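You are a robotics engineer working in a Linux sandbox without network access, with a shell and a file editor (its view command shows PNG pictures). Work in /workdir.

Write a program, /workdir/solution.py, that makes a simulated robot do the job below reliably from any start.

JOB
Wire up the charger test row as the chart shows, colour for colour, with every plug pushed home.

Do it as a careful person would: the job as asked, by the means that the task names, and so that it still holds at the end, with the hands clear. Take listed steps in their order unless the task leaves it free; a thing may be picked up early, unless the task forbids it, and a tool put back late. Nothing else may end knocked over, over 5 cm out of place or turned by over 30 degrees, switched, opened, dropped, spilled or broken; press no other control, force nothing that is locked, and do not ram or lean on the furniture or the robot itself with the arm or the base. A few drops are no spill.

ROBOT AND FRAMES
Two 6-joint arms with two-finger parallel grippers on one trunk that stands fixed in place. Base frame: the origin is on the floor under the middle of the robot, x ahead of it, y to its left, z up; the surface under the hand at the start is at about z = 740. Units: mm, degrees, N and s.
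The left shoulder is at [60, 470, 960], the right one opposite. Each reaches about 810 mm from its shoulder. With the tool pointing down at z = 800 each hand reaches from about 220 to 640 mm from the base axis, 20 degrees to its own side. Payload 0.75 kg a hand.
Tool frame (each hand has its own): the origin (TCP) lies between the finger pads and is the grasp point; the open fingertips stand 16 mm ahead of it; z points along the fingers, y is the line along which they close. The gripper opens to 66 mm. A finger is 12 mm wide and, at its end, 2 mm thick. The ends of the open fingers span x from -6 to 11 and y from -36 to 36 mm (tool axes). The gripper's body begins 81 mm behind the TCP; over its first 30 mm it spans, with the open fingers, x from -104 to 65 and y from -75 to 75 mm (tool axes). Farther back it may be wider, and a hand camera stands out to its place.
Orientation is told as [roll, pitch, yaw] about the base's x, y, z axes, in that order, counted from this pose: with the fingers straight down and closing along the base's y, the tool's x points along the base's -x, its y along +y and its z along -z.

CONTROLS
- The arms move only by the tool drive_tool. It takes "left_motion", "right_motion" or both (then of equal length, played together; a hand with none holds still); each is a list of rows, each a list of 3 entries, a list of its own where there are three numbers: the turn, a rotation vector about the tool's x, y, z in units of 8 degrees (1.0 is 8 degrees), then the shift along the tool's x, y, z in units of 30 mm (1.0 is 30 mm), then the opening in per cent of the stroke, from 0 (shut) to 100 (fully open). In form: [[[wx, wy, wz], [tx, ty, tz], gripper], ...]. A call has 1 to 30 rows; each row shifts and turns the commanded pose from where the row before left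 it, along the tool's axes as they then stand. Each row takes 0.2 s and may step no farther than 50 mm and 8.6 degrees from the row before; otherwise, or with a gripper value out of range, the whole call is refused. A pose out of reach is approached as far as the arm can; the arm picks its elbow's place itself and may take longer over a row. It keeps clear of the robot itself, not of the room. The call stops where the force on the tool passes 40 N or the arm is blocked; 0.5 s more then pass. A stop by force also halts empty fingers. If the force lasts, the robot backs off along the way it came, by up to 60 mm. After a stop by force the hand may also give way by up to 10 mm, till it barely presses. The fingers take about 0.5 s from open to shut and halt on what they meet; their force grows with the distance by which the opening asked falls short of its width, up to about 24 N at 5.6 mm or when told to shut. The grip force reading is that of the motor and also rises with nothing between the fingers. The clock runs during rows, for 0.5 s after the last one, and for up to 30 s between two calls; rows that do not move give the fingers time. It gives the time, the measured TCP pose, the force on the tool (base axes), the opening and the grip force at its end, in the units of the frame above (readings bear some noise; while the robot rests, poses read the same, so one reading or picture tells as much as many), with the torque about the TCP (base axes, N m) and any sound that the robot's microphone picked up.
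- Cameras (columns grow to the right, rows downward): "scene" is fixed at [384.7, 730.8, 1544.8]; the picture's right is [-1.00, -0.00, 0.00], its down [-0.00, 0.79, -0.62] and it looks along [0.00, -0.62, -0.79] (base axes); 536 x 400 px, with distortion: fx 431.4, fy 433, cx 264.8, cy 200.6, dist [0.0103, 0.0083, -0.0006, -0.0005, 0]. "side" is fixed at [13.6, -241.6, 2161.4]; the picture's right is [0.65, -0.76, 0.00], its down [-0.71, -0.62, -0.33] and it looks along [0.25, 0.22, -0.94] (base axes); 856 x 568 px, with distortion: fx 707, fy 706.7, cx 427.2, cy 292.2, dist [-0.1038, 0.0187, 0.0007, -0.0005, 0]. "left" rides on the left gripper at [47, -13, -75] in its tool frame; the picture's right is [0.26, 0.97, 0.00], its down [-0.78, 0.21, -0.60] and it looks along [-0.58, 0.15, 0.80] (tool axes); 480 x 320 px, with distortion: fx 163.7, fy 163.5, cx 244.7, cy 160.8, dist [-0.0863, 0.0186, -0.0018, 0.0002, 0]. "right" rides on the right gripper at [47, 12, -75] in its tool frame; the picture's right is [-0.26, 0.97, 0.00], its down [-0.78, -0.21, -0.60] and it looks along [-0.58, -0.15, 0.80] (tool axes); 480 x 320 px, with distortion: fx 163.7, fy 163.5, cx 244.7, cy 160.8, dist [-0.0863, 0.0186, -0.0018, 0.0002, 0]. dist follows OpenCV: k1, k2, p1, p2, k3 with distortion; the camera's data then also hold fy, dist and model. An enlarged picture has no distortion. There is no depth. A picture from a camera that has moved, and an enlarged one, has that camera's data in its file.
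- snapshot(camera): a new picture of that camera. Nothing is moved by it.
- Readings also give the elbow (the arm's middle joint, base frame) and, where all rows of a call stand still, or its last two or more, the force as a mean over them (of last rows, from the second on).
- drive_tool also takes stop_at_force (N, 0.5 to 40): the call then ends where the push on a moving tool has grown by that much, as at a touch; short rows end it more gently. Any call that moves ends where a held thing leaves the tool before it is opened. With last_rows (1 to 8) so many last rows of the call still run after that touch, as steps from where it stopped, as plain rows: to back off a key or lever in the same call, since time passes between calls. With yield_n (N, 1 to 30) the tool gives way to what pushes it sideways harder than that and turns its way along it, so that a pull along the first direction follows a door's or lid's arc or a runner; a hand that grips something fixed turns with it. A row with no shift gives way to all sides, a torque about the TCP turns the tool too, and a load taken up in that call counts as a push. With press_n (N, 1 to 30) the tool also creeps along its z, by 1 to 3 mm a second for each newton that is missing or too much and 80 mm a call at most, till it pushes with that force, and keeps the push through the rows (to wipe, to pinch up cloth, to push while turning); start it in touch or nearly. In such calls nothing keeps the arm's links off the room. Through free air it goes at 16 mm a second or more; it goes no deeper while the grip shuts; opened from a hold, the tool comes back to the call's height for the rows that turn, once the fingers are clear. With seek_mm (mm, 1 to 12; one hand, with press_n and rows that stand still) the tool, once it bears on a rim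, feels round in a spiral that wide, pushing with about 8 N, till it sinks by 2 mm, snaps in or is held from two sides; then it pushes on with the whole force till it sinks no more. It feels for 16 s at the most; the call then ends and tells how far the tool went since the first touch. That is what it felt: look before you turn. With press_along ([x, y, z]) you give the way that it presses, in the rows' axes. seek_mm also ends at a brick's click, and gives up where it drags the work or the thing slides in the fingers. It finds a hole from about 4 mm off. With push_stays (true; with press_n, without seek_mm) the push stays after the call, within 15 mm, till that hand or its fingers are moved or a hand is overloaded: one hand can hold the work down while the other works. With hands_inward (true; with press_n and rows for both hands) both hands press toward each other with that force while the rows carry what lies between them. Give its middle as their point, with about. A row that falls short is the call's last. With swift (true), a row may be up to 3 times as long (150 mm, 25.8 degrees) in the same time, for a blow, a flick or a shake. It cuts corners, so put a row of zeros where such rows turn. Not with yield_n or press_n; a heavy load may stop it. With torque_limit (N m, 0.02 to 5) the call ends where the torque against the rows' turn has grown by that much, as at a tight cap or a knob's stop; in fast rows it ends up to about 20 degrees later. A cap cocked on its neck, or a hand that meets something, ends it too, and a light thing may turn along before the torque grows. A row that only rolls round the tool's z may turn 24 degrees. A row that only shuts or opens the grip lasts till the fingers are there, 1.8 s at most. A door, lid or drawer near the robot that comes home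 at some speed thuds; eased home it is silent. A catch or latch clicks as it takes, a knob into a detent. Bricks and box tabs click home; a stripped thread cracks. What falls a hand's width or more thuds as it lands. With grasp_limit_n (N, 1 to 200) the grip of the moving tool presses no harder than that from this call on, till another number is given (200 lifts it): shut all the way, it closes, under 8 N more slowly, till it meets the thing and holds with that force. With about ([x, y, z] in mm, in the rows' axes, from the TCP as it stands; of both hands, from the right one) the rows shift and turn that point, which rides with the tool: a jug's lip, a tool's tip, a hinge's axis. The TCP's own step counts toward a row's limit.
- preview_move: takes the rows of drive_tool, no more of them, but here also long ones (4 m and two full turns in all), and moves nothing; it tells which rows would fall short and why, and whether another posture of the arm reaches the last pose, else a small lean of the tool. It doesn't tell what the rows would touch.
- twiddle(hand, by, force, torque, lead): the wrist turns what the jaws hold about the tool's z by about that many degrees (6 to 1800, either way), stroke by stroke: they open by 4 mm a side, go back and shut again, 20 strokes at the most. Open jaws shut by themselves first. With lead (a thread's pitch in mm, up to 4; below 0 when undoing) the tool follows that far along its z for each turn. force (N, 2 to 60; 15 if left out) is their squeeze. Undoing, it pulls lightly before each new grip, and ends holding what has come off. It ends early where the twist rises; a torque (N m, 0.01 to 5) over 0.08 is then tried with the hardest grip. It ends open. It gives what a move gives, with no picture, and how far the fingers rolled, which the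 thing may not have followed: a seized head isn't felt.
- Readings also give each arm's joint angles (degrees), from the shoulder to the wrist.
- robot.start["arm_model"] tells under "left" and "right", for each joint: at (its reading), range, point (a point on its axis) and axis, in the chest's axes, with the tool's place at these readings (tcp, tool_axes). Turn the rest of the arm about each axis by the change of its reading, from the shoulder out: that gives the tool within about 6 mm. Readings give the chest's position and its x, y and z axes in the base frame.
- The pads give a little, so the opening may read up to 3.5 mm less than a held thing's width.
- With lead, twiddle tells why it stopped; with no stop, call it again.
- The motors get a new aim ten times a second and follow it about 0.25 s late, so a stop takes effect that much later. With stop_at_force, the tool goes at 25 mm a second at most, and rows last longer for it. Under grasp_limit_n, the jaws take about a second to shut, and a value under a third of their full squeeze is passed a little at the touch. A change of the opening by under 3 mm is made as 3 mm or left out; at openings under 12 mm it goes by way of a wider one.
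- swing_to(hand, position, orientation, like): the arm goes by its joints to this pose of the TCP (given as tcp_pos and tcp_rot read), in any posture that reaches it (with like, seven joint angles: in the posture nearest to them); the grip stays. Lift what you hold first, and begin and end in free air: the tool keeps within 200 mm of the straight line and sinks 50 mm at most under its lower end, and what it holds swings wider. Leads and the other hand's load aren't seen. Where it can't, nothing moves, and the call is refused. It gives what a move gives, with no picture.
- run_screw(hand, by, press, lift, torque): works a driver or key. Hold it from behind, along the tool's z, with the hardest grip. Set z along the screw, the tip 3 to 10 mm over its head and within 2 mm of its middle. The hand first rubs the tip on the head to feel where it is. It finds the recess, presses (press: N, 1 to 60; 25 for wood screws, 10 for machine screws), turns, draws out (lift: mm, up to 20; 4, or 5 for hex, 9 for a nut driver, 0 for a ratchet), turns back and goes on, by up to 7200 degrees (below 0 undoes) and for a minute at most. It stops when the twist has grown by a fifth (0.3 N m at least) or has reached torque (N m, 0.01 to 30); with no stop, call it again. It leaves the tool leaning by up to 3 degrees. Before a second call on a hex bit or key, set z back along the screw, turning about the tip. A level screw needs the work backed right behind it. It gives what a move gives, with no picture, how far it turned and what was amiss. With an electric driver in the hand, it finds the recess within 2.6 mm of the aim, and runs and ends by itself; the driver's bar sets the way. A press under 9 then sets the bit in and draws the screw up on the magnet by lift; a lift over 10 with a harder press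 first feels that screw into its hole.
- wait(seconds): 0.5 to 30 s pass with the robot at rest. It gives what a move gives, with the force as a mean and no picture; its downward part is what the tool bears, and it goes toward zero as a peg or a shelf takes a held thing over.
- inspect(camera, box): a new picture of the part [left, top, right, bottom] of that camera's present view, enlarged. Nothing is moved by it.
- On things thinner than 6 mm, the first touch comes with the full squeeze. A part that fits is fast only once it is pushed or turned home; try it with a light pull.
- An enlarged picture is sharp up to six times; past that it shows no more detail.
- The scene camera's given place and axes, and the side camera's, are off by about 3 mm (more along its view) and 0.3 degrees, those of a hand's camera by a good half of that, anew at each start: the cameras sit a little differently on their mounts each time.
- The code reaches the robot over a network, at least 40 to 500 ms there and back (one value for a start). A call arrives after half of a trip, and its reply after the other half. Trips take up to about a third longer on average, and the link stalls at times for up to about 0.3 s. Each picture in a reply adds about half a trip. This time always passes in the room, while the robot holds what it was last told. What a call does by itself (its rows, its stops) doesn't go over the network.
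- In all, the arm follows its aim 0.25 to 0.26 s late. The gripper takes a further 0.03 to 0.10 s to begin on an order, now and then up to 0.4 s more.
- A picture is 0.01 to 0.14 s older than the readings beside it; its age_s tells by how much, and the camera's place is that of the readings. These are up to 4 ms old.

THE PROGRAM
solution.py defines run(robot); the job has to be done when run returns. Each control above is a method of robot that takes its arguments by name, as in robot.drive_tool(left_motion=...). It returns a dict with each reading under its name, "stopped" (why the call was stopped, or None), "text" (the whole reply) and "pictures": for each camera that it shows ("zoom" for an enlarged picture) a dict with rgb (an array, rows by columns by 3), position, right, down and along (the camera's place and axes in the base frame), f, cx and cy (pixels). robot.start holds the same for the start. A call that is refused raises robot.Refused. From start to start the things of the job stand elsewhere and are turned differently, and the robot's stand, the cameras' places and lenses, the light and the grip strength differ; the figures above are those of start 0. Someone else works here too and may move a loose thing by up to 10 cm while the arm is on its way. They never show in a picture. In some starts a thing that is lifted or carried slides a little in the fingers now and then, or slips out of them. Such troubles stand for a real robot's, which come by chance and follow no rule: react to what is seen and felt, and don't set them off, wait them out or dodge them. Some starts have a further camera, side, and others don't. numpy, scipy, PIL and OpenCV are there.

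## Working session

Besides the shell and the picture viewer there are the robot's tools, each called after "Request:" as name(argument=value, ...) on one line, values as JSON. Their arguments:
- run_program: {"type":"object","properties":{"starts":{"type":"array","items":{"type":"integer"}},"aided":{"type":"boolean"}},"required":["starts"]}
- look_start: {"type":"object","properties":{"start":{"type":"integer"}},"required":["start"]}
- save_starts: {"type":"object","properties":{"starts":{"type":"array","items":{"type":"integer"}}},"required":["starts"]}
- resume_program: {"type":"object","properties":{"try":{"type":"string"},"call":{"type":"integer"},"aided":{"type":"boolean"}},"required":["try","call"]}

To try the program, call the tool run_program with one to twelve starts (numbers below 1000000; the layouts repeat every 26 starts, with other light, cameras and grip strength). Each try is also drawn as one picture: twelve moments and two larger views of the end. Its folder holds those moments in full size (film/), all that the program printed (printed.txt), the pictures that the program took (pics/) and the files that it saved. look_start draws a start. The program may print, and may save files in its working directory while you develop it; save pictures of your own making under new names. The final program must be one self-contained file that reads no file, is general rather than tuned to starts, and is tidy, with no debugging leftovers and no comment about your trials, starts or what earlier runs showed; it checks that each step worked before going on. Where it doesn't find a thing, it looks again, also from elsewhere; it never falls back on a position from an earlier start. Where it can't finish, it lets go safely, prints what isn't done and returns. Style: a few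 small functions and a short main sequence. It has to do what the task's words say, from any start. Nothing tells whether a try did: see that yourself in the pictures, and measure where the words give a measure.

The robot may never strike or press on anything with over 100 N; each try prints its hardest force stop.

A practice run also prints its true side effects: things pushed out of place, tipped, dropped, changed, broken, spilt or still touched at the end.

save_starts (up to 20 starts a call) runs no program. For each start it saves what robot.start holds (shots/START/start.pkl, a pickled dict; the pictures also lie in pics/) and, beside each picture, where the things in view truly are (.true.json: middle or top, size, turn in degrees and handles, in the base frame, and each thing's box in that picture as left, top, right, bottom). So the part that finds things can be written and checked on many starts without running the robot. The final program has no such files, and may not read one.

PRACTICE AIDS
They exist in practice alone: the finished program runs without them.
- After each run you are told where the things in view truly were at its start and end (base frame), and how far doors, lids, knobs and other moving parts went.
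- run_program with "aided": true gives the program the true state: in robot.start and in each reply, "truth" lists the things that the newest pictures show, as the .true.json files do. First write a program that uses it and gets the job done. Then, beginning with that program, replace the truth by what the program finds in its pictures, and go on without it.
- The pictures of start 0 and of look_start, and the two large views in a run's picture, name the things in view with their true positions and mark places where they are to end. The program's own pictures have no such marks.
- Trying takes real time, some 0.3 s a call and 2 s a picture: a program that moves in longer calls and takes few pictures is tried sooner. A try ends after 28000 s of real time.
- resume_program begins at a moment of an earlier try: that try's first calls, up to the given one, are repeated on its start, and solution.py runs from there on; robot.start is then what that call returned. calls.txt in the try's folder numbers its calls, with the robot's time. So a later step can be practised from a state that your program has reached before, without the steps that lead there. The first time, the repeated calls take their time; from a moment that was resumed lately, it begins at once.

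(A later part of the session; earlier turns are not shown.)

```bash
cd /workdir && sed -n 258,375p src/job.py
```

```text
    def victims(job):
        return [other for other in found if cell.tries[other.socket] < 3
                and len(cell.open_sockets(job.colour)) == 2 and traps(job.colour, other.socket, other.plug[:3, 3])]

    def cost(job):
        colour, socket, plug, _ = job
        shuts_in = any(other.colour != colour and other.plug[0, 3] > -70 and abs(other.plug[1, 3] - socket[1]) < 90
                       for other in found)
        total = (2 * len(cell.open_sockets(colour)) - 3 * (colour == cell.lead) + 1.5 * max(0, cell.tries[socket] - 4)
                 + 5 * shuts_in + 2 * bool(victims(job)))
        if plug is None:
            return total + 2
        trapped = any(traps(lead, socket, plug[:3, 3]) for lead in LEADS if not cell.open_sockets(lead))
        by_stand = (cell.row @ plug)[0, 3] < STAND[1][0] + 40
        return total + 10 * cell.bench.clutter(colour, plug) - plug[0, 3] / 60 + 1.5 * by_stand + 3 * trapped

    if cell.hanging or not jobs:
        return cell.hanging.pop() if cell.hanging else None
    job = min(jobs, key=cost)
    cell.lead = job.colour
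    return min(victims(job), key=cost)._replace(aside=True) if victims(job) else job


# ---------------------------------------------------------------- looking

def locate_row(robot):
    """The row's pose in the base frame, from the camera that shows it best. The hands move aside if they hide it."""
    found, aside = [], [[0, 0, 0], [0, 1, 0], 100]
    for _ in range(3):
        for camera in ('scene', 'side', 'left', 'right'):
            if camera in robot.start['pictures']:
                box = [0, 0, *robot.start['pictures'][camera]['rgb'].shape[1::-1]]
                found.append(find_row(View(robot.inspect(camera=camera, box=box)['pictures']['zoom'])))
                log('row', camera, found[-1][0], pp(found[-1][1]))  #D
                if found[-1][0] > 1.0:
                    return found[-1][1]
        robot.drive_tool(left_motion=[aside] * 4, right_motion=[[aside[0], [0, -1, 0], 100]] * 4)
    return max(found, key=lambda match: match[0])[1]


def calibrate(cell):
    """Show each hand's camera the row from several sides."""
    for arm in cell.arms:
        cell.park(arm)
    for arm, side in zip(cell.arms, (1, -1)):
        sound = 0
        for x, y, tilt, yaw in ((-110, 280, 5, 0), (-110, 170, 30, -20), (-120, 330, 25, -60), (-130, 220, 20, 50),
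                                (-150, 250, 15, 20), (-140, 360, 10, -30), (-160, 140, 25, 0)):
            q = arm.solve(pose([x, side * y, 125], euler(0, -tilt, side * yaw) @ FINGERS_DOWN))
            if sound < 4 and q is not None:
                cell.use(arm).travel(q)
                view = arm.look(balance=True)
                fit = cell.calibration.update(arm, view, span=(7, 3, 2, 2)[sound])
                sound += fit is not None
                log('cal', arm.side, fit and (fit.found, round(fit.share, 2)), arm.errors[1], pp(cell.row))  #D


def overlook(cell, point, zoom, height=290):
    """Look at a point from above, with the hand that gets there more easily, and note what lies there."""
    views = []
    for arm, tilt, aside in product(cell.arms, (5, -10, 20, -25), (0, 0.3, -0.2)):
        sight = np.array([-np.tan(np.radians(tilt + 7)), aside if arm.side == 'left' else -aside, 1])
        camera, axes = point + height * sight, euler(0, -tilt, 0) @ FINGERS_DOWN
        T = pose(camera - axes @ arm.camera[:3, 3], axes)
        blocked = hidden(point[None] - 12 * X, unit(sight)[None], cell.row, BOXES)[0] or camera[0] > -10
        cost = arm.strain(T) + 5 * blocked + 3 * abs(aside) + abs(tilt - 5) / 30 + 0.5 * (arm is not cell.active)
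        views.append((cost, arm, T))
    _, arm, T = min(views, key=lambda view: view[0])
    cell.bench.stale[cell.bench.within(point, 30)] = False
    cell.use(arm).grip = 66.0
    arm.travel(arm.posture(T))
    view = arm.look(point, zoom, balance=True)
    cell.calibration.update(arm, view)
    cell.note(view)
    rec_view(arm, view, ('survey', point)); log('  look', point, arm.side); show(view, 'survey', row=True)  #D
    return view


def survey(cell, colour=None):
    """Look over the bench: all of it, or until a plug of this colour turns up."""
    while not (colour and cell.bench.plugs(colour)):
        point = cell.bench.stalest(colour)
        if point is None:
            break
        attempt(cell, overlook, point, 1.7)


def sight_plug(view, colour, guesses, reach):
    """A loose plug's pose as its outline in a view gives it, or None."""
    guesses = [(inverse(view.pose) @ plug, handicap) for plug, handicap in guesses]
    fit = fit_plug(view, colour, guesses, spread([reach, reach, 2], np.array([2.2, 1.8, 2.2]) * reach), reach)
    seen = view.pose @ fit.pose
    log('  sight', colour, pp(seen), fit.found, round(fit.share, 2), 'merit', round(fit.merit, 1), 'under', round(underside(seen, colour), 1))  #D
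    show(view, 'sight_' + colour, plug=(colour, fit.pose))  #D
    if fit.merit < 10 or fit.share < 0.55:
        return None
    sight = view.pose[:3, 3] - seen[:3, 3]
    seen = pose(sight / sight[2] * max(0, -underside(seen, colour))) @ seen
    return rolled(unrolled(seen), wrapped(roll_of(seen), period(colour)))


def look_closely(cell, way, target, opening):
    """A picture of a place from where the hand will come down on it."""
    arm = cell.use(way.arm)
    arm.grip = opening
    arm.travel(arm.shifted(arm.posture(target @ inverse(way.held)), 75 * Z))
    view = arm.look(target[:3, 3], 2.2, balance=True)
    cell.note(view)
    rec_view(arm, view, ('close', target))  #D
    return view


def examine(cell, job):
    """Look again at a plug that is on the map. Gives its pose, taken as level, or None if there is none."""
    colour, plug, way = job.colour, job.plug, plan(cell, job)
    view = look_closely(cell, way, plug, jaws(colour)) if way.kind else overlook(cell, plug[:3, 3], 3.0)
    near = [other for other in cell.bench.plugs(colour) if distance(other[:3, 3], plug[:3, 3]) < 25]
```

```bash
cd /workdir && cat src/geo.py src/model.py
```

```text
from collections import Counter, namedtuple
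from contextlib import suppress
from functools import lru_cache, partial
from itertools import combinations, product

import cv2
import numpy as np
from scipy.spatial import cKDTree
from scipy.spatial.transform import Rotation

X, Y, Z = np.eye(3)
FINGERS_DOWN = np.diag([-1.0, 1.0, -1.0])


# ---------------------------------------------------------------- geometry

def unit(v):
    return v / (np.linalg.norm(v, axis=-1, keepdims=True) + 1e-12)


def turn(vector):
    return cv2.Rodrigues(np.array(vector, float))[0]


def euler(roll, pitch, yaw):
    roll, pitch, yaw = np.radians([roll, pitch, yaw])
    return turn(yaw * Z) @ turn(pitch * Y) @ turn(roll * X)


def pose(position=(0, 0, 0), axes=np.eye(3)):
    T = np.eye(4)
    T[:3, :3], T[:3, 3] = axes, position
    return T


def inverse(T):
    return pose(-T[:3, :3].T @ T[:3, 3], T[:3, :3].T)


def apply(T, points):
    return np.asarray(points, float) @ T[:3, :3].T + T[:3, 3]


def moved(T, step):
    """T after a shift (mm) and a turn (rad) in its own axes."""
    return T @ pose(step[:3], turn(step[3:]))


def between(A, B):
    """The step that moves A onto B."""
    D = inverse(A) @ B
    return np.r_[D[:3, 3], Rotation.from_matrix(D[:3, :3]).as_rotvec()]


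def raised(T, height):
    return pose(height * Z) @ T


def lying(x, y, yaw, z=6.0):
    return pose([x, y, z], euler(0, 0, yaw))


def rolled(T, degrees):
    return T @ pose(axes=euler(degrees, 0, 0))


def heading(T):
    return np.degrees(np.arctan2(T[1, 0], T[0, 0]))


def roll_of(T):
    return np.degrees(np.arctan2(T[2, 1], T[2, 2]))


def distance(a, b):
    return np.linalg.norm(np.subtract(a, b))


def wrapped(degrees, period=360):
    return (degrees + period / 2) % period - period / 2


def spread(shift, degrees):
    """Covariance of a step from its standard deviations."""
    return np.diag(np.r_[shift * np.ones(3), np.radians(degrees) * np.ones(3)] ** 2)


def corners(low, high):
    return np.array(list(product(*zip(low, high))), float)


def crosses(origins, directions, low, high):
    """Which rays pass through a box."""
    t = np.stack([low - origins, high - origins]) / np.where(abs(directions) < 1e-9, 1e-9, directions)
    enter, leave = t.min(0).max(-1), t.max(0).min(-1)
    return (enter < leave) & (leave > 0)


def gap_to(points, low, high):
    """How far the nearest of the points is outside a box."""
    return np.maximum(low - points, points - high).max(1).min(initial=np.inf)


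class Chain:
    """Kinematics of one arm, with angles in degrees."""
    JOINTS = [0, 1, 3, 4, 5, 6]

    def __init__(self, start, side):
        model = start['arm_model'][side]
        chest = np.array(start['chest position'], float)
        self.limits = np.array(model['range'])[self.JOINTS]
        self.points = np.array(model['point'])[self.JOINTS] + chest
        self.axes = unit(np.array(model['axis'])[self.JOINTS])
        self.tool = pose(model['tcp'] + chest, Rotation.from_matrix(np.transpose(model['tool_axes'])).as_matrix())
        self.start = np.array(model['at'])[self.JOINTS]
        links = self.links(-self.start)
        self.points = np.array([apply(L, p) for L, p in zip(links, self.points)])
        self.axes = np.round([L[:3, :3] @ a for L, a in zip(links, self.axes)])
        self.tool = links[-1] @ self.tool
        self.signs = self.axes.sum(1)

    def links(self, q):
        T, out = np.eye(4), []
        for axis, point, angle in zip(self.axes, self.points, np.radians(q)):
            R = turn(axis * angle)
            T = T @ pose(point - R @ point, R)
            out.append(T)
        return out

    def forward(self, q):
        return self.links(q)[-1] @ self.tool

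    def slopes(self, q, point):
        """How a point of the tool moves with each joint, in mm a degree."""
        places = np.array([apply(self.forward(q + 0.01 * e), point) for e in np.eye(7, 6, -1)])
        return (places[1:] - places[0]).T / 0.01

    def shifted(self, q, shift, point=(0, 0, 0)):
        """Joint angles that shift a point of the tool while the wrist rests."""
        goal, q = apply(self.forward(q), point) + shift, q.copy()
        for _ in range(4):
            q[:3] += np.clip(np.linalg.solve(self.slopes(q, point)[:, :3], goal - apply(self.forward(q), point)), -12, 12)
            q[2] = max(q[2], 18)
        return q

    def solve(self, T):
        """Elbow-up joint angles for a tool pose, or None if the arm is too short."""
        shoulder, elbow, wrist = self.points[[1, 2, 4]]
        hand = T @ inverse(self.tool)
        d = apply(hand, wrist) - shoulder
        upper, fore = elbow - shoulder, wrist - elbow
        a, b, c = (np.linalg.norm(v) for v in (upper, fore, d))
        if not abs(a - b) + 1 < c < a + b:
            return None
        lean = np.arctan2(np.hypot(d[0], d[1]), d[2]) - np.arccos((a * a + c * c - b * b) / (2 * a * c))
        bend = np.pi - np.arccos((a * a + b * b - c * c) / (2 * a * b))
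        q1, q2 = np.arctan2(d[1], d[0]), lean - np.arctan2(upper[0], upper[2])
        q3 = lean + bend - np.arctan2(fore[0], fore[2]) - q2
        W = (turn(q1 * Z) @ turn((q2 + q3) * Y)).T @ hand[:3, :3]
        return np.degrees([q1, q2, q3, np.arctan2(W[1, 2], W[0, 2]), np.arccos(np.clip(W[2, 2], -1, 1)),
                           np.arctan2(W[2, 1], -W[2, 0])]) * self.signs

    def allows(self, q):
        inside = np.all(q > self.limits[:, 0] + 1.5) and np.all(q < self.limits[:, 1] - 1.5)
        return inside and 22 < q[2] < 153 and q[4] > 10 and abs(q[3]) < 130

    def line(self, start, end, pace):
        """Joint angles along a straight line that turns the tool about the vertical the way the joints can."""
        A, middle, B = (self.forward(q) for q in (start, (start + end) / 2, end))
        swing = np.diff(np.unwrap([np.arctan2(T[1, 1], T[0, 1]) for T in (A, middle, B)])).sum()
        rest = between(A, pose(axes=turn(-swing * Z)) @ B)[3:]
        angle = np.degrees(np.hypot(swing, np.linalg.norm(rest)))
        count = int(max(distance(A[:3, 3], B[:3, 3]) / pace, angle / 7)) + 1
        qs = [start]
        for t in np.arange(1, count + 1) / count:
            axes = turn(t * swing * Z) @ A[:3, :3] @ turn(t * rest)
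            q = end if t == 1 else self.solve(pose(A[:3, 3] + t * (B[:3, 3] - A[:3, 3]), axes))
            if q is not None and self.allows(q):
                qs += list(np.linspace(qs[-1], q, int(abs(q - qs[-1]).max() / 14) + 2)[1:])
        return qs[1:]


# ---------------------------------------------------------------- the things of the job
# Everything is placed in the row's frame: the origin is on the bench under the middle
# of the front faces, x runs into the boxes, y to the left and z up.

PITCH = 159.5
STATIONS = (2 * PITCH, 0.0, -2 * PITCH)
SUPPLY, METER = PITCH, -PITCH
STATION_SIZE = (70.6, 53.2, 80.1)       # depth, half width, height
CASE_SIZE = (86.0, 90.3, 78.1)
BOXES = [(np.array([0, y - w, 0]), np.array([d, y + w, h]))
         for ys, (d, w, h) in ((STATIONS, STATION_SIZE), ((SUPPLY, METER), CASE_SIZE)) for y in ys]
BENCH_HEIGHT = 740.0
STAND = (np.array([-400.0, -900, 800]), np.array([181.0, 900, 832]))      # the robot's own slab, base frame


def station_dc(number):
    return 0.0, STATIONS[number - 1] + 27, 29.9


def station_usb(number):
    return 0.0, STATIONS[number - 1] - 27, 68.0


def case_socket(middle, place):
    return 0.0, middle + 100 - 40 * place, 33.9


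CHART = {
    'red': (station_dc(1), case_socket(SUPPLY, 1)),
    'yellow': (case_socket(SUPPLY, 2), station_dc(2)),
    'green': (case_socket(SUPPLY, 3), station_dc(3)),
    'black': (case_socket(SUPPLY, 4), case_socket(METER, 1)),
    'blue': (station_usb(1), case_socket(METER, 2)),
    'white': (station_usb(2), case_socket(METER, 3)),
    'orange': (case_socket(METER, 4), station_usb(3)),
}
USB = ('blue', 'white', 'orange')

# A plug's frame: the origin in the middle of its body, x toward the tip.
BODY = 13.0                             # half length of the body
TIP = 23.0
CORD = 2.2                              # a cord's radius


def half_size(colour):
    return np.array([BODY, 9.0 if colour in USB else 6.0, 6.0])


def period(colour):
    """The roll after which a plug looks the same."""
    return 180 if colour in USB else 90


def lead_length(colour):
    return distance(*CHART[colour]) + 195


def seated(socket, roll=0.0):
    """The pose of a plug that is home."""
    return pose(socket - BODY * X, euler(roll, 0, 0))


TONES = {name: np.array(rgb, float) for name, rgb in {
    'wood': (190, 165, 120), 'shade': (112, 96, 68), 'grain': (165, 125, 95), 'hole': (60, 50, 40),
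    'grey': (125, 135, 150), 'cream': (200, 195, 180),
    'red': (190, 66, 60), 'yellow': (216, 188, 52), 'green': (62, 142, 78), 'black': (48, 47, 46),
    'blue': (58, 98, 178), 'white': (215, 215, 213), 'orange': (228, 124, 55)}.items()}
LEADS = list(CHART)

# The hand in tool axes, as convex parts. A finger's y counts outward from its pad.
FINGER = [np.array([(s * x, y, z) for s in (1, -1) for x, y, z in part], float) for part in (
    [(6.2, 0.8, 16.3), (6.2, 2.8, 16.3), (6, 2.5, -48), (12.5, 22, -14), (12, 20, -48)],
    [(12.5, 10, -20), (12.5, 20, -14), (12.5, 29, -15), (12.5, 36, -21), (12.5, 37, -32), (12.5, 5, -48)],
    [(12, 5, -40), (12, 36, -34), (14, 6, -68), (14, 40, -68)])]
HOUSING = [corners(low, high) for low, high in (
    ((-28, -75, -111), (28, 75, -81)), ((-104, -30, -130), (65, 30, -81)), ((20, -30, -90), (60, 30, -68)))]


def fingers(opening):
    return [(part + opening / 2 * Y) * [1, s, 1] for part in FINGER for s in (1, -1)]


@lru_cache
def hand_points(opening):
    return np.array([a + t * (b - a) for part in fingers(opening) + HOUSING
                     for a, b in combinations(part, 2) for t in np.linspace(0, 1, 5)])


def row_edges():
    """Points on the row's sharp edges. Each has a tangent, a direction across it, the normal
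    of its face, the step in log colour across it, a side that must be unseen, and a weight."""
    edges, none = [], np.zeros(3)

    def step(a, b):
        return np.log(TONES[b] / TONES[a])

    def line(a, b, across, normal, change, gap, unseen=none, weight=1.0):
        a, b = np.array(a, float), np.array(b, float)
        count = max(2, int(np.linalg.norm(b - a) / gap))
        for t in (np.arange(count) + 0.5) / count:
            edges.append((a + t * (b - a), unit(b - a), across, normal, change, unseen, weight))

    def ring(middle, radius, change, count):
        for angle in np.arange(count) * 2 * np.pi / count:
            out = np.cos(angle) * Y + np.sin(angle) * Z
            edges.append((middle + radius * out, np.cross(X, out), out, -X, change, none, 1.0))

    def slot(middle, change):
        for s in (1, -1):
            line(middle + 2.9 * s * Z - 6 * Y, middle + 2.9 * s * Z + 6 * Y, s * Z, -X, change, 2.5)
            line(middle + 6.7 * s * Y - 2 * Z, middle + 6.7 * s * Y + 2 * Z, s * Y, -X, change, 1.3)

    depth, half, top = STATION_SIZE
    for number, y in enumerate(STATIONS, 1):
        for z, below, above in ((19.5, 'wood', 'black'), (42.8, 'black', 'grain'), (57.7, 'grain', 'white')):
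            line([0, y - half + 3, z], [0, y + half - 3, z], Z, -X, step(below, above), 6)
            for s in (1, -1):
                line([3, y + s * half, z], [depth - 3, y + s * half, z], Z, s * Y, step(below, above), 8)
        ring(station_dc(number), 7.15, step('white', 'black'), 16)
        ring(station_dc(number), 4.95, step('black', 'white'), 12)
        slot(station_usb(number), step('hole', 'white'))
        rim = step('white', 'wood')
        for s in (1, -1):
            side = y + s * (half - 0.3)
            line([0.6, side, 22], [0.6, side, 41], s * Y, -X, step('black', 'wood'), 4, s * Y, 0.3)
            line([4, side, top - 0.5], [depth - 4, side, top - 0.5], s * Y, Z, rim, 8, s * Y, 0.3)
        line([depth - 0.5, y - half + 4, top - 0.5], [depth - 0.5, y + half - 4, top - 0.5], X, Z, rim, 8, X, 0.3)
    depth, half, top = CASE_SIZE
    for y, tone in ((SUPPLY, 'grey'), (METER, 'cream')):
        for place in (1, 2, 3, 4):
            if y == SUPPLY or place == 1:
                ring(case_socket(y, place), 3.3, step('hole', tone), 16)
            else:
                slot(case_socket(y, place), step('hole', tone))
        hue = step('wood', tone) - step('wood', tone).mean()
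        line([0, y - half + 5, 2.3], [0, y + half - 5, 2.3], Z, -X, hue, 6, weight=0.4)
        for s in (1, -1):
            side = y + s * (half - 0.5)
            line([1, side, 7], [1, side, top - 5], s * Y, -X, -hue, 8, s * Y, 0.2)
    return [np.array(column, float) for column in zip(*edges)]


ROW_EDGES = row_edges()


def row_outline(eye, around=(0, 0, 0), radius=np.inf):
    points, tangents, across, normals, steps, unseen, weights = ROW_EDGES
    sight = unit(eye - points)
    seen = ((sight * normals).sum(1) > 0.15) & ((sight * unseen).sum(1) <= 0)
    seen &= np.linalg.norm(points - around, axis=1) < radius
    for low, high in BOXES:
        seen &= ~crosses(points + 2 * normals, sight, low, high)
    return points[seen], tangents[seen], across[seen], weights[seen], steps[seen]


def plug_outline(eye, colour, rounding=2.0):
    """Points on the silhouette of a plug's rounded body and strain relief."""
    half = half_size(colour)
    core, axes, found = half - rounding, np.eye(3), []
    for k in range(3):
        i, j = (k + 1) % 3, (k + 2) % 3
        for a, b in product((1, -1), repeat=2):
            middle = a * core[i] * axes[i] + b * core[j] * axes[j]
            out = unit(np.cross(axes[k], eye - middle))
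            out *= np.sign(a * out[i] + b * out[j])
            if min(a * out[i], b * out[j]) >= 0:
                found += [(middle + t * axes[k] + rounding * out, axes[k], out)
                          for t in np.linspace(-core[k], core[k], 10 if k == 0 else 8)]
    body = len(found)
    for s, x in product((1, -1), np.linspace(-22, -14.5, 5)):
        out = s * unit(np.cross(X, eye))
        found.append((x * X + (3.9 + 0.1 * (x + BODY)) * out, unit(X + 0.1 * out), out))
    points, tangents, across = (np.array(column) for column in zip(*found))
    sight = unit(eye - points)
    relief = np.arange(len(points)) >= body
    behind = crosses(points - 60 * sight, sight, -half - 0.5, half + 0.5)
    under = crosses(points - 60 * sight, sight, np.array([-30, -3.6, -3.6]), np.array([-BODY - 1, 3.6, 3.6]))
    keep = np.where(relief, ~behind, ~under)
    return points[keep], tangents[keep], across[keep], np.where(relief, 0.5, 1.0)[keep], None
```

```bash
cd /workdir && cat src/arm.py
```

```text
# ---------------------------------------------------------------- the robot

class Calibration:
    """A Kalman filter over the row's place and, for each arm, its joint offsets and camera mount."""

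    def __init__(self, row):
        arm = np.r_[0.6, 0.6, 0.8, 2.0, 1.5, 2.0, [1.7] * 3, np.radians([0.2] * 3)]
        self.x = np.r_[row[:3, 3], heading(row), np.zeros(24)]
        self.P = np.diag(np.r_[9, 9, 2, 0.8, arm, arm] ** 2)

    @staticmethod
    def split(x, side):
        first = 4 if side == 'left' else 16
        return pose(x[:3], euler(0, 0, x[3])), x[first:first + 6], x[first + 6:first + 12]

    def camera(self, arm, view, x):
        row, offsets, mount = self.split(x, arm.side)
        error = arm.chain.forward(arm.joints + offsets) @ inverse(arm.chain.forward(arm.joints))
        return inverse(row) @ moved(error @ view.told, mount)

    def update(self, arm, view, span=0.0):
        """Fit the row in a view of this arm's camera, and learn from the fit if it is sound."""
        guess = view.pose
        A = np.transpose([between(guess, self.camera(arm, view, self.x + 0.001 * e)) / 0.001 for e in np.eye(28)])
        S = A @ self.P @ A.T + spread(0.5, 0.15)
        reach = max(3.0, view.f / 60)
        fit = fit_edges(view, row_outline, guess, S, np.r_[reach, np.geomspace(reach, 2, 5)], 0.6,
                        start=swing_search(view, guess, span) if span else None)
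        step = between(guess, fit.pose)
        weight = np.linalg.inv(S)
        if fit.found < 20 or fit.share < 0.4 or step @ weight @ step > 30:
            return None
        gain = self.P @ A.T @ weight
        self.x = self.x + gain @ step
        self.P = self.P - gain @ (S - fit.covariance) @ gain.T + 1e-4 * np.diag(np.diag(self.P))
        view.pose = fit.pose
        return fit

    def centre(self, arm, point):
        """Learn that a point given in the camera's axes lies midway between the fingers."""
        def aside(x):
            return apply(moved(arm.mount, self.split(x, arm.side)[2]), point)[1]

        A = np.array([(aside(self.x + 0.001 * e) - aside(self.x)) / 0.001 for e in np.eye(28)])
        gain = self.P @ A / (A @ self.P @ A + 0.4)
        self.x, self.P = self.x - gain * aside(self.x), self.P - np.outer(gain, A @ self.P)


class Setback(Exception):
    """A step that did not work. The hand lets go and the step is planned anew."""


class Arm:
    """One arm with its camera. Poses are true ones in the row's frame unless they are called read."""
    PLAY = np.array([0.15, 0.85, 0.5, 0.25, 0.25, 0.2])       # half the friction dead band of each joint
    STIFFNESS = np.array([3.4, 3.8, 5.0, 2.0, 2.0, 2.0])      # N m a degree
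    SAFE = 112.0                                              # a height of the TCP that clears everything

    def __init__(self, robot, side, calibration):
        self.robot, self.side, self.calibration = robot, side, calibration
        self.chain = Chain(robot.start, side)
        self.sounds = ''
        self.note(robot.start)
        self.aim, self.grip = self.read, 66.0
        self.lens = robot.start['pictures'][side]
        first = View(self.lens)
        self.gains = first.gains
        self.mount = inverse(self.chain.forward(self.chain.start)) @ first.told

    def note(self, reply):
        self.reply = reply
        self.read = pose(reply[self.side + '_tcp_pos'], euler(*reply[self.side + '_tcp_rot']) @ FINGERS_DOWN)
        self.joints = np.array(reply[self.side + '_joint angles'])[Chain.JOINTS]
        self.opening = reply[self.side + '_opening']
        self.force = np.array(reply[self.side + '_ft_force'])
        self.listen(reply)

    def listen(self, reply):
        self.sounds += reply.get('heard') or ''
        if reply.get('heard'): log('  HEARD', reply['heard'], self.side, reply.get('time'))  #D

    @property
    def errors(self):
        return self.calibration.split(self.calibration.x, self.side)

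    @property
    def tool(self):
        row, offsets, _ = self.errors
        error = self.chain.forward(self.joints + offsets) @ inverse(self.chain.forward(self.joints))
        return inverse(row) @ error @ self.read

    @property
    def camera(self):
        """The camera's pose in the tool's frame."""
        return moved(self.mount, self.errors[2])

    def solve(self, T):
        """The joint readings for a pose, or None where it is beyond the arm or near a singularity."""
        row, offsets, _ = self.errors
        q = self.chain.solve(row @ T)
        return q - offsets if q is not None and self.chain.allows(q - offsets) else None

    def strain(self, T):
        """0 for an easy posture, more toward the limits."""
        q = self.solve(T)
        if q is None:
            return np.inf
        limits = np.maximum(0, np.maximum(self.chain.limits[:, 0] - q, q - self.chain.limits[:, 1]) + 14).sum() / 8
        return limits + max(0, 55 - q[2], q[2] - 135) / 14 + max(0, 25 - q[4]) / 8

    def drive(self, reads, pace=45.0, **options):
        """Play read poses in rows of at most pace mm. Raises a Setback if something stops the hand."""
        rows, aims = [], [self.aim]
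        for T in reads:
            start, whole = aims[-1], between(aims[-1], T)
            count = int(max(np.linalg.norm(whole[:3]) / pace, np.degrees(np.linalg.norm(whole[3:])) / 8.4)) + 1
            aims += [moved(start, whole * (i + 1) / count) for i in range(count)]
        for a, b in zip(aims, aims[1:]):
            step = between(a, b)
            rows.append([(np.degrees(step[3:]) / 8).tolist(), (step[:3] / 30).tolist(), self.grip / 0.66])
        for first in range(0, len(rows), 30):
            self.note(self.robot.drive_tool(**{self.side + '_motion': rows[first:first + 30]}, **options))
            if self.reply['stopped']:
                self.aim = self.read
                log('STOP', self.side, self.reply['stopped'], self.tool[:3, 3])  #D
                raise Setback(self.reply['stopped'])
            if 'reach' in self.reply['text']: log('SHORT', [l[l.index('reach') - 80:][:200] for l in self.reply['text'].split('\n') if 'reach' in l])  #D
        self.aim = aims[-1]
        rec_drive(self)  #D
        if np.linalg.norm(self.force) > 36.5:
            self.ease()

    def ease(self):
        """Back off a little from the force limit, at which the robot drops its aim without a word."""
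        self.drive([moved(self.aim, 0.12 * between(self.aim, self.read))])
        log('  EASED', self.force)  #D
        if np.linalg.norm(self.force) < 17:
            self.aim = self.read

    def relax(self):
        self.drive([self.read], pace=10)

    def move(self, *postures, pace=40.0):
        """Go through joint angles on straight lines, as far as the arm's reach allows that."""
        qs = [self.chain.solve(self.aim)]
        for q in postures:
            qs += self.chain.line(qs[-1], q, pace)
        self.drive([self.chain.forward(q) for q in qs[1:] + qs[-1:]])
        read = self.chain.solve(self.read)
        self.aim = self.chain.forward(read + np.clip(qs[-1] - read, -1.3 * self.PLAY, 1.3 * self.PLAY))
        if distance(self.read[:3, 3], self.chain.forward(qs[-1])[:3, 3]) > 30:
            raise Setback('the hand is held back')

    def shifted(self, q, shift):
        """The posture that shifts the tool from another: without a turn where the arm can do that."""
        shift = self.errors[0][:3, :3] @ shift
        straight = self.chain.solve(pose(shift) @ self.chain.forward(q))
        sound = straight is not None and self.chain.allows(straight) and abs(straight - q).max() < 45
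        return straight if sound else self.chain.shifted(q, shift)

    def shift(self, *shifts, pace=15.0):
        """Go through shifts that all count from where the tool is."""
        self.move(*(self.shifted(self.chain.solve(self.read), shift) for shift in shifts), pace=pace)

    def posture(self, T):
        q = self.solve(T)
        if q is None:
            raise Setback('out of reach')
        return q

    def above(self, q):
        return self.shifted(q, max(0, self.SAFE + BENCH_HEIGHT - self.chain.forward(q)[2, 3]) * Z)

    def travel(self, q, pace=40.0):
        """Go to a posture, over the top unless it is close by."""
        goal = self.chain.forward(q)
        if distance(self.read[:2, 3], goal[:2, 3]) < 25 and np.linalg.norm(between(self.read, goal)[3:]) < 0.5:
            self.move(q, pace=pace / 2)
        else:
            self.move(self.above(self.chain.solve(self.read)), self.above(q), q, pace=pace)

    def set_grip(self, opening, force=200):
        self.grip = float(opening)
        self.drive([self.aim] * 4, grasp_limit_n=force)

    def look(self, point=None, zoom=1.0, balance=False):
        """A picture, enlarged around a point of the row's frame, with the fingers masked."""
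        size = np.array(self.lens['rgb'].shape[1::-1])
        middle = size / 2
        if point is not None:
            local = apply(inverse(self.tool @ self.camera), point)
            ray = local[:2] / max(local[2], 1)
            k1, k2 = self.lens['dist'][:2]
            r2 = min(ray @ ray, 4)
            middle = self.lens['f'] * ray * (1 + k1 * r2 + k2 * r2 ** 2) + [self.lens['cx'], self.lens['cy']]
        half = size / zoom / 2
        middle = np.clip(middle, half, size - half)
        box = [int(round(v)) for v in np.r_[middle - half, middle + half]]
        reply = self.robot.inspect(camera=self.side, box=box)
        self.listen(reply)
        view = View(reply['pictures']['zoom'], self.gains, balance)
        self.gains = view.gains
        view.pose = self.calibration.camera(self, view, self.calibration.x)
        for part in fingers(self.opening):
            view.hide(apply(inverse(self.camera), part), view.f / 160)
        return view


class Glide:
    """Fine moves of a point of the tool. The wrist rests, while each of the three big joints
    is aimed past its friction, whose share is learnt from step to step."""

    def __init__(self, arm, point, goal, offset):
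        """Start with the point at an offset from where the goal pose has it."""
        self.arm, self.point = arm, point
        self.lead, self.way = np.zeros(3), np.zeros(3)
        self.target, self.joints = apply(goal, point), arm.posture(goal)
        arm.travel(arm.chain.shifted(self.joints, arm.errors[0][:3, :3] @ offset, point), pace=30)

    @property
    def error(self):
        return apply(self.arm.tool, self.point) - self.target

    @property
    def slopes(self):
        return self.arm.errors[0][:3, :3].T @ self.arm.chain.slopes(self.arm.joints, self.point)

    @property
    def push(self):
        """How far the aim leads the point beyond what friction needs, in mm."""
        return self.slopes[:, :3] @ self.lead

    def reading(self):
        return (self.arm.chain.solve(self.arm.read)[:3] + self.arm.joints[:3]) / 2

    def aim_at(self, goal, pace, bend=0.0):
        aim = np.r_[goal + self.lead + self.way * Arm.PLAY[:3], self.joints[3:]] + bend
        self.arm.drive([self.arm.chain.forward(aim)], pace)

    def step(self, shift, gain=0.4):
        wanted = np.linalg.solve(self.slopes[:, :3], shift)
        self.way = np.where(abs(wanted) > 0.03, np.sign(wanted), self.way)
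        goal = self.reading() + wanted
        self.aim_at(goal, max(1.5, np.linalg.norm(shift) / 2))
        self.lead = np.clip(self.lead + gain * (goal - self.reading()), -4, 4)

    def press(self, force, resting=None):
        """Bend every joint so far that the point, which must bear on something, pushes with a force in N.
        A resting joint leaves part of its load to its friction, which keeps the force reading low."""
        self.way = np.sign(np.linalg.solve(self.slopes[:, :3], force)) * np.where(np.arange(3) == resting, -0.4, 1)
        self.aim_at(self.reading(), 10, np.degrees(force @ self.slopes) / 1000 / Arm.STIFFNESS)
        log('    p', force, self.error, self.arm.force, self.arm.opening)  #D
```

```bash
cd /workdir && cat src/vision.py; cat res.py x1.py t1.py
```

```text
# ---------------------------------------------------------------- pictures

def sample(image, uv):
    flat = np.asarray(uv, np.float32).reshape(-1, uv.shape[-2], 2)
    values = cv2.remap(image, flat, None, cv2.INTER_LINEAR)
    return values.reshape(uv.shape[:-1] + image.shape[2:])


def tone_features(rgb):
    """Two log chromas and a down-weighted log brightness."""
    r, g, b = np.moveaxis(np.log(np.maximum(rgb, 0) + 12), -1, 0)
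    return np.stack([r - g, b - g, 0.3 * (r + g + b) / 3], -1)


def tone_gaps(rgb):
    """How far colours are from each lead's and, last, from the bare bench's."""
    features = tone_features(rgb)
    gaps = [np.linalg.norm(features - tone_features(TONES[name]), axis=-1) for name in (*LEADS, 'wood', 'shade')]
    return np.array(gaps[:-2] + [np.minimum(*gaps[-2:])])


class View:
    """An undistorted picture, balanced on the bench's wood. pose is the camera's in the row's frame."""

    def __init__(self, picture, gains=1.0, balance=True):
        self.f, self.centre = picture['f'], np.array([picture['cx'], picture['cy']])
        axes = np.transpose([picture['right'], picture['down'], picture['along']])
        self.told = pose(picture['position'], Rotation.from_matrix(axes).as_matrix())
        self.pose = self.told
        rgb = cv2.GaussianBlur(np.asarray(picture['rgb'], np.float32), (0, 0), 0.6)
        self.gains = np.ones(3) * gains
        few = rgb[::4, ::4].reshape(-1, 3)
        for tolerance in (0.2, 0.08) if balance else ():
            gap = tone_features(few * self.gains) - tone_features(TONES['wood'])
            wood = (np.hypot(gap[:, 0], gap[:, 1]) < tolerance) & (abs(gap[:, 2]) < 0.18)
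            if wood.mean() > 0.1:
                self.gains = TONES['wood'] / np.median(few[wood], axis=0)
        self.rgb = (rgb * self.gains).astype(np.float32)
        self.clear = np.zeros(rgb.shape[:2], np.float32)
        self.clear[2:-2, 2:-2] = 1

    def pixels(self, points):
        """Where points given in the camera's axes show."""
        return self.f * points[..., :2] / np.maximum(points[..., 2:], 1) + self.centre

    def hide(self, points, margin=0):
        """Leave out the hull of points given in the camera's axes."""
        hull = cv2.convexHull(np.round(self.pixels(points)).astype(np.int32))
        cv2.fillConvexPoly(self.clear, hull, 0)
        if margin >= 1:
            cv2.polylines(self.clear, [hull], True, 0, int(2 * margin))

    def shows(self, uv):
        return sample(self.clear, uv) > 0.99

    def likeness(self, colour):
        """For each pixel, 0 to 1: how much nearer it is to a lead's colour than to any other."""
        gaps = tone_gaps(self.rgb)
        own, other = gaps[LEADS.index(colour)], np.delete(gaps, LEADS.index(colour), 0).min(0)
        return np.clip(0.5 + 1.5 * (other - own) / (other + own + 1e-6), 0, 1).astype(np.float32)


Fit = namedtuple('Fit', 'pose covariance found share merit')


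def lay_out(view, eye, outline):
    """An outline as a camera at eye sees it: its points in the camera's axes, pixels and normals."""
    points, tangents, across, weights, steps = outline(eye[:3, 3])
    local = apply(inverse(eye), points)
    uv = view.pixels(local)
    normals = unit(view.pixels(local + 0.1 * tangents @ eye[:3, :3]) - uv)[:, ::-1] * [1, -1]
    normals *= np.sign(((view.pixels(local + 0.1 * across @ eye[:3, :3]) - uv) * normals).sum(1))[:, None]
    return local, uv, normals, weights, steps


def edge_profiles(view, uv, normals, offsets, steps, likeness):
    """Edge strength along each normal: by the expected colour step, or by leaving a plug's colour."""
    def at(image, shift):
        return sample(image, uv[:, None] + (offsets + shift)[None, :, None] * normals[:, None])

    change = (at(view.rgb, 0.8) - at(view.rgb, -0.8)) / (0.5 * (at(view.rgb, 2.5) + at(view.rgb, -2.5)) + 15)
    if likeness is None:
        strength = (change * steps[:, None]).sum(2) / (steps ** 2).sum(1)[:, None]
        return strength * (at(view.clear, 2) * at(view.clear, -2) > 0.99)
    strength = np.linalg.norm(change, axis=2) * np.clip(at(likeness, -2.5) - 0.8 * at(likeness, 2.5), 0, 1)
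    return strength * (at(view.clear, -2) > 0.99)


def strongest(profiles, offsets):
    i = np.clip(profiles.argmax(1), 1, len(offsets) - 2)
    a, b, c = (profiles[np.arange(len(i)), i + k] for k in (-1, 0, 1))
    place = offsets[i] + (offsets[1] - offsets[0]) * np.clip((a - c) / np.minimum(2 * (a - 2 * b + c), -1e-9), -0.5, 0.5)
    return place, b * ((b >= a) & (b >= c) & (a > 0) & (c > 0))


def fit_edges(view, outline, guess, covariance, reaches, slack, likeness=None, start=None):
    """Move the camera's pose in a thing's frame until the thing's outline lies on the picture's edges.
    reaches are the search distances in pixels, slack is the model's error in mm."""
    eye, prior = guess if start is None else start, np.linalg.inv(covariance)
    for reach in reaches:
        local, uv, normals, weights, steps = lay_out(view, eye, outline)
        seen = (local[:, 2] > 20) & view.shows(uv - 2 * normals) if len(uv) else np.zeros(0, bool)
        if seen.sum() < 8:
            return Fit(guess, covariance, 0, 0.0, -np.inf)
        local, uv, normals, weights = local[seen], uv[seen], normals[seen], weights[seen]
        offsets = np.arange(-reach - 0.5, reach + 0.6, 0.5)
        profiles = edge_profiles(view, uv, normals, offsets, None if steps is None else steps[seen], likeness)
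        gaps, strength = strongest(profiles * np.exp(-0.2 * (offsets / reach) ** 2), offsets)
        noise = np.hypot(0.5, slack * view.f / local[:, 2])
        trust = weights * np.clip(strength / 0.2, 0, 1) ** 2 * (strength > 0.05) / noise ** 2
        sight = local / local[:, 2:]
        slope = np.c_[normals, -(normals * sight[:, :2]).sum(1)] * view.f / local[:, 2:]
        J = -np.c_[slope, np.cross(local, slope)]
        step, pull = np.zeros(6), prior @ between(eye, guess)
        for _ in range(6):
            w = trust / (1 + ((gaps - J @ step) / (reach / 4)) ** 2)
            information = J.T @ (J * w[:, None]) + prior
            step = np.linalg.solve(information, J.T @ (w * gaps) + pull)
        eye = moved(eye, step)
    good = (strength > 0.05) & (abs(gaps - J @ step) < 0.6 + noise / 2)
    support = np.clip(strength / 0.15, 0, 1) / (1 + ((gaps - J @ step) / (0.5 + noise / 2)) ** 2)
    return Fit(eye, np.linalg.inv(information), int(good.sum()), float(good.mean()), float((support - 0.3).sum()))


def swing_search(view, eye, span):
    """The camera's pose, turned by up to span degrees, that lays most of the row's edges on the picture's."""
    local, uv, normals, weights, steps = lay_out(view, eye, row_outline)
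    near = (local[:, 2] > 20) & np.all(abs(uv - view.centre) < 2 * view.f, axis=1)
    if near.sum() < 20:
        return eye
    local, normals, steps = local[near], normals[near], steps[near] / (steps[near] ** 2).sum(1)[:, None]
    grid = np.radians(np.linspace(-span, span, 2 * int(np.radians(span) * view.f / 2 + 1) + 1))
    turns = Rotation.from_rotvec(np.stack(np.meshgrid(grid, grid, grid[::2]), -1).reshape(-1, 3)).as_matrix()
    log = np.log(cv2.GaussianBlur(view.rgb, (0, 0), 1.0) + 15)
    clear = cv2.erode(view.clear, np.ones((5, 5)))[..., None]
    gradient = [cv2.Sobel(log, -1, *order) / 8 * clear for order in ((1, 0), (0, 1))]
    scores = []
    for chunk in np.array_split(turns, len(turns) // 500 + 1):
        gx, gy = ((sample(g, view.pixels(local @ chunk)) * steps).sum(2) for g in gradient)
        along, aside = gx * normals[:, 0] + gy * normals[:, 1], gx * normals[:, 1] - gy * normals[:, 0]
        scores.append(np.clip(along - abs(aside), -0.02, 0.1).sum(1))
    return eye @ pose(axes=turns[np.concatenate(scores).argmax()])


def carried(covariance, T):
    """The covariance of steps in a frame's axes, told for the frame that lies at T in it."""
    R, (x, y, z) = T[:3, :3].T, T[:3, 3]
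    A = np.block([[R, R @ np.array([[0, z, -y], [-z, 0, x], [y, -x, 0]])], [np.zeros((3, 3)), R]])
    return A @ covariance @ A.T


def fit_plug(view, colour, guesses, covariance, reach):
    """The best pose of a plug in the camera's frame, refined from guesses that each come with a handicap.
    covariance is in the plug's axes, reach in mm."""
    likeness, fits = view.likeness(colour), []
    for guess, handicap in guesses:
        pixels = max(3.0, reach * view.f / guess[2, 3])
        fit = fit_edges(view, partial(plug_outline, colour=colour), inverse(guess), carried(covariance, inverse(guess)),
                        np.r_[pixels, np.geomspace(pixels, 2.5, 6), 2.5], 0.15, likeness)
        step = between(guess, inverse(fit.pose))
        strayed = step @ np.linalg.solve(covariance, step) / 4
        fits.append(fit._replace(pose=inverse(fit.pose), merit=fit.merit - handicap - strayed))
    return max(fits, key=lambda fit: fit.merit)


def underside(plug, colour):
    """The height of the lowest point of a plug's body."""
    return plug[2, 3] - abs(plug[2, :3]) @ (half_size(colour) - 2) - 2


def resting_poses(plug, colour, eye):
    """The ways in which a plug may lie, rolled by its cord or propped up, that show at one place from an eye."""
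    sight = (eye - plug[:3, 3]) / (eye - plug[:3, 3])[2]
    rolls = (0, 22, -22, 55, -55, 90) if colour in USB else (0, 18, -18, 45)
    for roll, (pitch, lift, back) in product(rolls, ((0, 0, 0), (0, 0, 6), (18, 1, 0), (-12, 3, 0), (5, 7, 0))):
        T = pose(plug[:3, 3] - back * plug[:3, 0], euler(roll, pitch, heading(plug)))
        yield pose((lift - underside(T, colour)) * sight) @ T, min(abs(roll), 30) / 15 + abs(pitch) / 12 + lift / 4


def grid(corner, axes, size, cell):
    """Points of a level grid: rows run against x and columns against y from a corner, in these axes."""
    down, across = np.meshgrid(*((np.arange(int(s / cell)) + 0.5) * cell for s in size), indexing='ij')
    return corner - down[..., None] * axes[:, 0] - across[..., None] * axes[:, 1]


def colours_at(view, points, margin=0):
    """The colours of points, and which of them show at least margin pixels clear of the fingers."""
    local = apply(inverse(view.pose), points)
    uv = view.pixels(local)
    clear = view.clear.copy()
    clear[2:-2, 2:-2] = cv2.erode(clear[2:-2, 2:-2], np.ones((2 * margin + 1,) * 2))
    return sample(view.rgb, uv), (sample(clear, uv) > 0.99) & (local[..., 2] > 20)


def hidden(points, sight, row, obstacles):
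    """Which points have the stand or an obstacle in their line of sight."""
    blocked = crosses(apply(row, points), sight @ row[:3, :3].T, STAND[0], STAND[1] + 4)
    near = points[:, 0] > -130
    for low, high in obstacles:
        blocked[near] |= crosses(points[near], sight[near], low - 1, high + 1)
    return blocked


def find_row(view, cell=2.5):
    """Match the boxes' pale tops and their print in a view whose pose is in the base frame."""
    x, y = np.meshgrid(100 - np.arange(cell / 2, 110, cell), 390 - np.arange(cell / 2, 780, cell), indexing='ij')
    tops, ink = np.zeros((2,) + x.shape, np.float32)
    for low, high in BOXES:
        tops[(x > low[0]) & (x < high[0]) & (y > low[1]) & (y < high[1])] = 1
    for middle in STATIONS:
        ink[(abs(np.hypot(y - middle, x - 35) - 24) < 0.7 * cell) | ((abs(y - middle) < 7) & (abs(x - 35) < 12))] = 1
    for middle in (SUPPLY, METER):
        ink[(abs(y - middle) < 70) & ((abs(x - 61) < 14) | (abs(x - 21) < 7))] = 1
    best = (-1.0, None)
    for yaw in np.arange(-20, 20.1, 1.5):
        axes = euler(0, 0, yaw)
        corner = axes @ [850, 650, BENCH_HEIGHT + 79]
        rgb, seen = colours_at(view, grid(corner, axes, (550, 1300), cell))
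        log = np.log(rgb + 8)
        pale = np.clip(log[..., 2] - log[..., 0], -0.45, -0.1) * seen - 0.45 * ~seen
        light = log.mean(2)
        dark = np.minimum(cv2.morphologyEx(light, cv2.MORPH_CLOSE, np.ones((7, 7))) - light, 0.6) * (pale > -0.3)
        score = sum(cv2.matchTemplate(np.float32(image), pattern, cv2.TM_CCOEFF_NORMED)
                    for image, pattern in ((pale, tops), (cv2.blur(np.float32(dark), (3, 3)), ink)))
        _, peak, _, (j, i) = cv2.minMaxLoc(score)
        if peak > best[0]:
            best = (peak, pose(corner - axes @ [i * cell + 100, j * cell + 390, 79], axes))
    return best


BARE = len(LEADS)


def colour_mixes():
    """Labels and colours, relative to the wood's, of the leads in light, shade and glare, and of their blurred rims."""
    mixes = [(BARE, np.full(3, light)) for light in (0.6, 0.8, 1.0, 1.1)]
    for label, colour in enumerate(LEADS):
        tone = TONES[colour]
        for look in (tone, tone * (1 if colour == 'white' else 0.7), 0.75 * tone + 64):
            mixes += [(label if share > (0.7 if colour == 'black' else 0.4) else BARE, 1 + share * (look / TONES['wood'] - 1))
                      for share in (0.15, 0.33, 0.5, 0.65, 0.8, 1)]
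    return (np.array(column) for column in zip(*mixes))


def lead_labels(rgb, seen):
    """Which lead, or BARE, each seen cell of a view from above shows."""
    ratio = rgb / TONES['wood']
    light = ratio.mean(2)
    wood = seen & (np.ptp(ratio, axis=2) < 0.2 * light) & (light > 0.45)
    light[~wood] = np.median(light[wood]) if wood.any() else 1
    level = cv2.medianBlur(np.uint8(np.minimum(100 * light, 255)), 21) / 100
    labels, mixes = colour_mixes()
    dimmed = np.eye(3) - 0.7 / 3
    return labels[cKDTree(mixes @ dimmed).query(ratio[seen] / level[seen, None] @ dimmed)[1]]


class Bench:
    """A map of the bench top: the lead that each cell last showed, and whether it may have changed since."""
    CELL, CORNER = 1.5, np.array([120, 606, 6.0])
    POINTS = grid(CORNER, np.eye(3), (423, 1212), CELL)

    def __init__(self, row):
        x, y = self.POINTS[..., 0], self.POINTS[..., 1]
        self.open = ((x < -3) | (abs(y) > BOXES[0][1][1] + 3)) & (apply(row, self.POINTS)[..., 0] > STAND[1][0] - 14)
        self.cells = np.full(x.shape, BARE)
        self.stale = self.open.copy()
        self.mistaken = []

    def within(self, point, radius):
        return np.linalg.norm(self.POINTS[..., :2] - point[:2], axis=2) < radius

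    def paint(self, view, row, obstacles):
        rgb, seen = colours_at(view, self.POINTS, int(view.f / 40))
        seen &= self.open
        sight = unit(view.pose[:3, 3] - self.POINTS[seen])
        seen[seen] = (sight[:, 2] > 0.6) & ~hidden(self.POINTS[seen], sight, row, obstacles)
        self.cells[seen] = lead_labels(rgb, seen)
        self.stale[seen] = False

    def disturb(self, colour, point):
        """Note that a lead has been taken from a place, which may have moved anything."""
        self.cells[self.within(point, 45) & self.own(colour)] = BARE
        self.stale, self.mistaken = self.open.copy(), []

    def stalest(self, colour=None):
        """The place most worth a look, along a lead if one is given. None if all is known."""
        stale = cv2.morphologyEx(np.uint8(self.stale), cv2.MORPH_OPEN, np.ones((7, 7)))
        worth = cv2.blur(np.float32(stale), (161, 81)) * stale
        if colour:
            known = self.own(colour) | self.within(np.mean(CHART[colour], axis=0), 30)
            worth /= 1 + (cv2.distanceTransform(np.uint8(~known), cv2.DIST_L2, 3) * self.CELL / 40) ** 2
        else:
            worth *= (abs(self.POINTS[..., 1]) < 500) * (1 + self.POINTS[..., 1] / 700)
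        return self.POINTS.reshape(-1, 3)[worth.argmax()] if worth.any() else None

    def shares(self, mask, places, xs, ys):
        """For each place (x, y, yaw), the mean of a mask over a lattice of points laid there."""
        places = np.atleast_2d(places)
        lattice = np.array([complex(x, y) for x in xs for y in ys])
        at = (places[:, 0] + 1j * places[:, 1])[:, None] + np.exp(1j * np.radians(places[:, 2:])) * lattice
        uv = np.stack([self.CORNER[1] - at.imag, self.CORNER[0] - at.real], -1) / self.CELL - 0.5
        return sample(np.float32(mask), uv).mean(1)

    def own(self, colour):
        return self.cells == LEADS.index(colour)

    def foreign(self, colour):
        """The cells of other leads, without specks and rims."""
        others = np.uint8(~self.own(colour) & (self.cells != BARE))
        return cv2.morphologyEx(others, cv2.MORPH_OPEN, np.ones((2, 2)))

    def plugs(self, colour):
        """Poses of the patches of a colour that are shaped like a plug with its cord, the best first."""
        own, half = np.float32(self.own(colour)), half_size(colour)[1]
        mass, soft = (cv2.GaussianBlur(own, (0, 0), size / self.CELL) for size in (5, 1.2))
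        cord, covered = cv2.dilate(own, np.ones((3, 3))), self.foreign(colour)
        inside = np.linspace(-11, 11, 6), np.array([-1, 0, 1]) * (half / 3 + 2.5)
        found = []
        for peak in self.POINTS[(mass > 0.5) & (mass == cv2.dilate(mass, np.ones((15, 15))))][:40]:
            places = np.array(list(product(*(p + np.arange(-6, 7, 2) for p in peak[:2]), range(0, 360, 10))))
            body = self.shares(soft + 0.6 * covered, places, *inside)
            tail = self.shares(np.maximum(cord, 0.4 * covered), places, np.linspace(-36, -18, 7), [0])
            halo = self.shares(soft, places, (-32, -24, -8, 0, 8), (-half - 5, half + 5))
            nose = self.shares(soft, places, (27, 31, 35), (-6, -3, 0, 3, 6))
            scores = body + 0.4 * tail - 0.6 * halo - 0.9 * nose - 0.1 * self.shares(soft, places, (17, 20), (-6, 0, 6))
            found.append((scores.max(), lying(*places[scores.argmax()])))
        plugs = []
        for score, plug in sorted(found, key=lambda match: -match[0]):
            taken = [other[:3, 3] for other in plugs] + [place for name, place in self.mistaken if name == colour]
            if score > 0.95 and all(distance(plug[:3, 3], place) > 16 for place in taken):
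                plugs.append(plug)
        self.scores = sorted((round(float(f[0]), 2) for f in found), reverse=True)  #D
        return plugs

    def clutter(self, colour, plug, along=0.0):
        """The share of the fingers' way to a plug that cords and other plugs take up."""
        place, half = (*plug[:2, 3], heading(plug)), half_size(colour)[1]
        xs, beside = along + np.linspace(-8, 8, 9), np.arange(half + 4, half + 11, 2)
        foreign, far = self.foreign(colour), beside[2:]
        return (self.shares(foreign, place, xs, np.linspace(2 - half, half - 2, 7))[0]
                + self.shares(foreign, place, xs, np.r_[beside, -beside])[0]
                + 0.5 * self.shares(self.own(colour), place, xs, np.r_[far, -far])[0]) / 2

    def cord_pieces(self, colour):
        """Poses of straight pieces of a lead's cord."""
        own, pieces = self.own(colour), []
        depth = cv2.distanceTransform(np.uint8(own), cv2.DIST_L2, 3)
        for point in self.POINTS[own & (depth == cv2.dilate(depth, np.ones((3, 3)))) & (depth < 3)]:
            if all(distance(point, other[:3, 3]) > 15 for other in pieces):
                places = [(*point[:2], yaw) for yaw in range(-90, 90, 6)]
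                along = self.shares(depth, places, np.linspace(-14, 14, 15), [0])
                if self.shares(own, places[along.argmax()], np.linspace(-14, 14, 15), [0])[0] > 0.9:
                    pieces.append(lying(*places[along.argmax()], CORD))
        return pieces

    def lost_end(self, colour):
        """Where a lead whose plug can't be made out most likely ends: at a doubtful patch, or far from its sockets."""
        doubtful = [place for name, place in self.mistaken if name == colour]
        points = [piece[:3, 3] for piece in self.cord_pieces(colour)] + [np.array(CHART[colour][0])]
        return doubtful[0] if doubtful else max(points, key=lambda point: distance(point, np.mean(CHART[colour], axis=0)))

def run(robot):
    record(robot)
    robot.start['pictures']={c:robot.snapshot(camera=c)['pictures'][c] for c in ('scene','left','right')}
    cell=Cell(robot,ROW0)
    for arm in cell.arms:
        arm.mount=inverse(arm.read)@View(robot.start['pictures'][arm.side]).told
        arm.grip=max(30.,arm.opening); arm.set_grip(arm.grip)
    calibrate(cell)
    cell.wired={s for c in LEADS for s in CHART[c]}
    check_row(cell)
    experiment(cell)
    log('END', len(cell.wired)); final_pictures(robot, cell); rec_save()
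ROW0=pose([531,-28,740],euler(0,0,-6))
def experiment(cell):
    survey(cell,'white'); showmap(cell)
    for _ in range(7):
        jobs=loose_ends(cell,'white')
        if not jobs: break
        attempt(cell,work_on,jobs[0])
from lib import *
class R: pass
for s in (0,1,2):
    r=R(); r.start=pickle.load(open(f'shots/{s}/start.pkl','rb'))
    Vs=load_views(f'runs/017_start{s}'); cell=Cell(r,Vs[0].rec['row'])
    for V in Vs:
        if V.rec['tag'][0]!='survey': break
        cell.note(V)
    t=time.time(); j=next_job(cell); print(j[:2],j.aside,time.time()-t)
    for c in LEADS:
        for j in loose_ends(cell,c):
            t=time.time(); w=plan(cell,j); tr=[l for l in LEADS if traps(l,j.socket,j.plug[:3,3])]
            w=staging_way(cell,c,j.plug)
            if tr and w.kind: print(c,j.socket[1],pp(j.plug),tr,w.kind,pp(staging_pose(cell,j,w.arm,w.held)@w.held),round(time.time()-t,1))
print(tilt_of(hold(33)))
```

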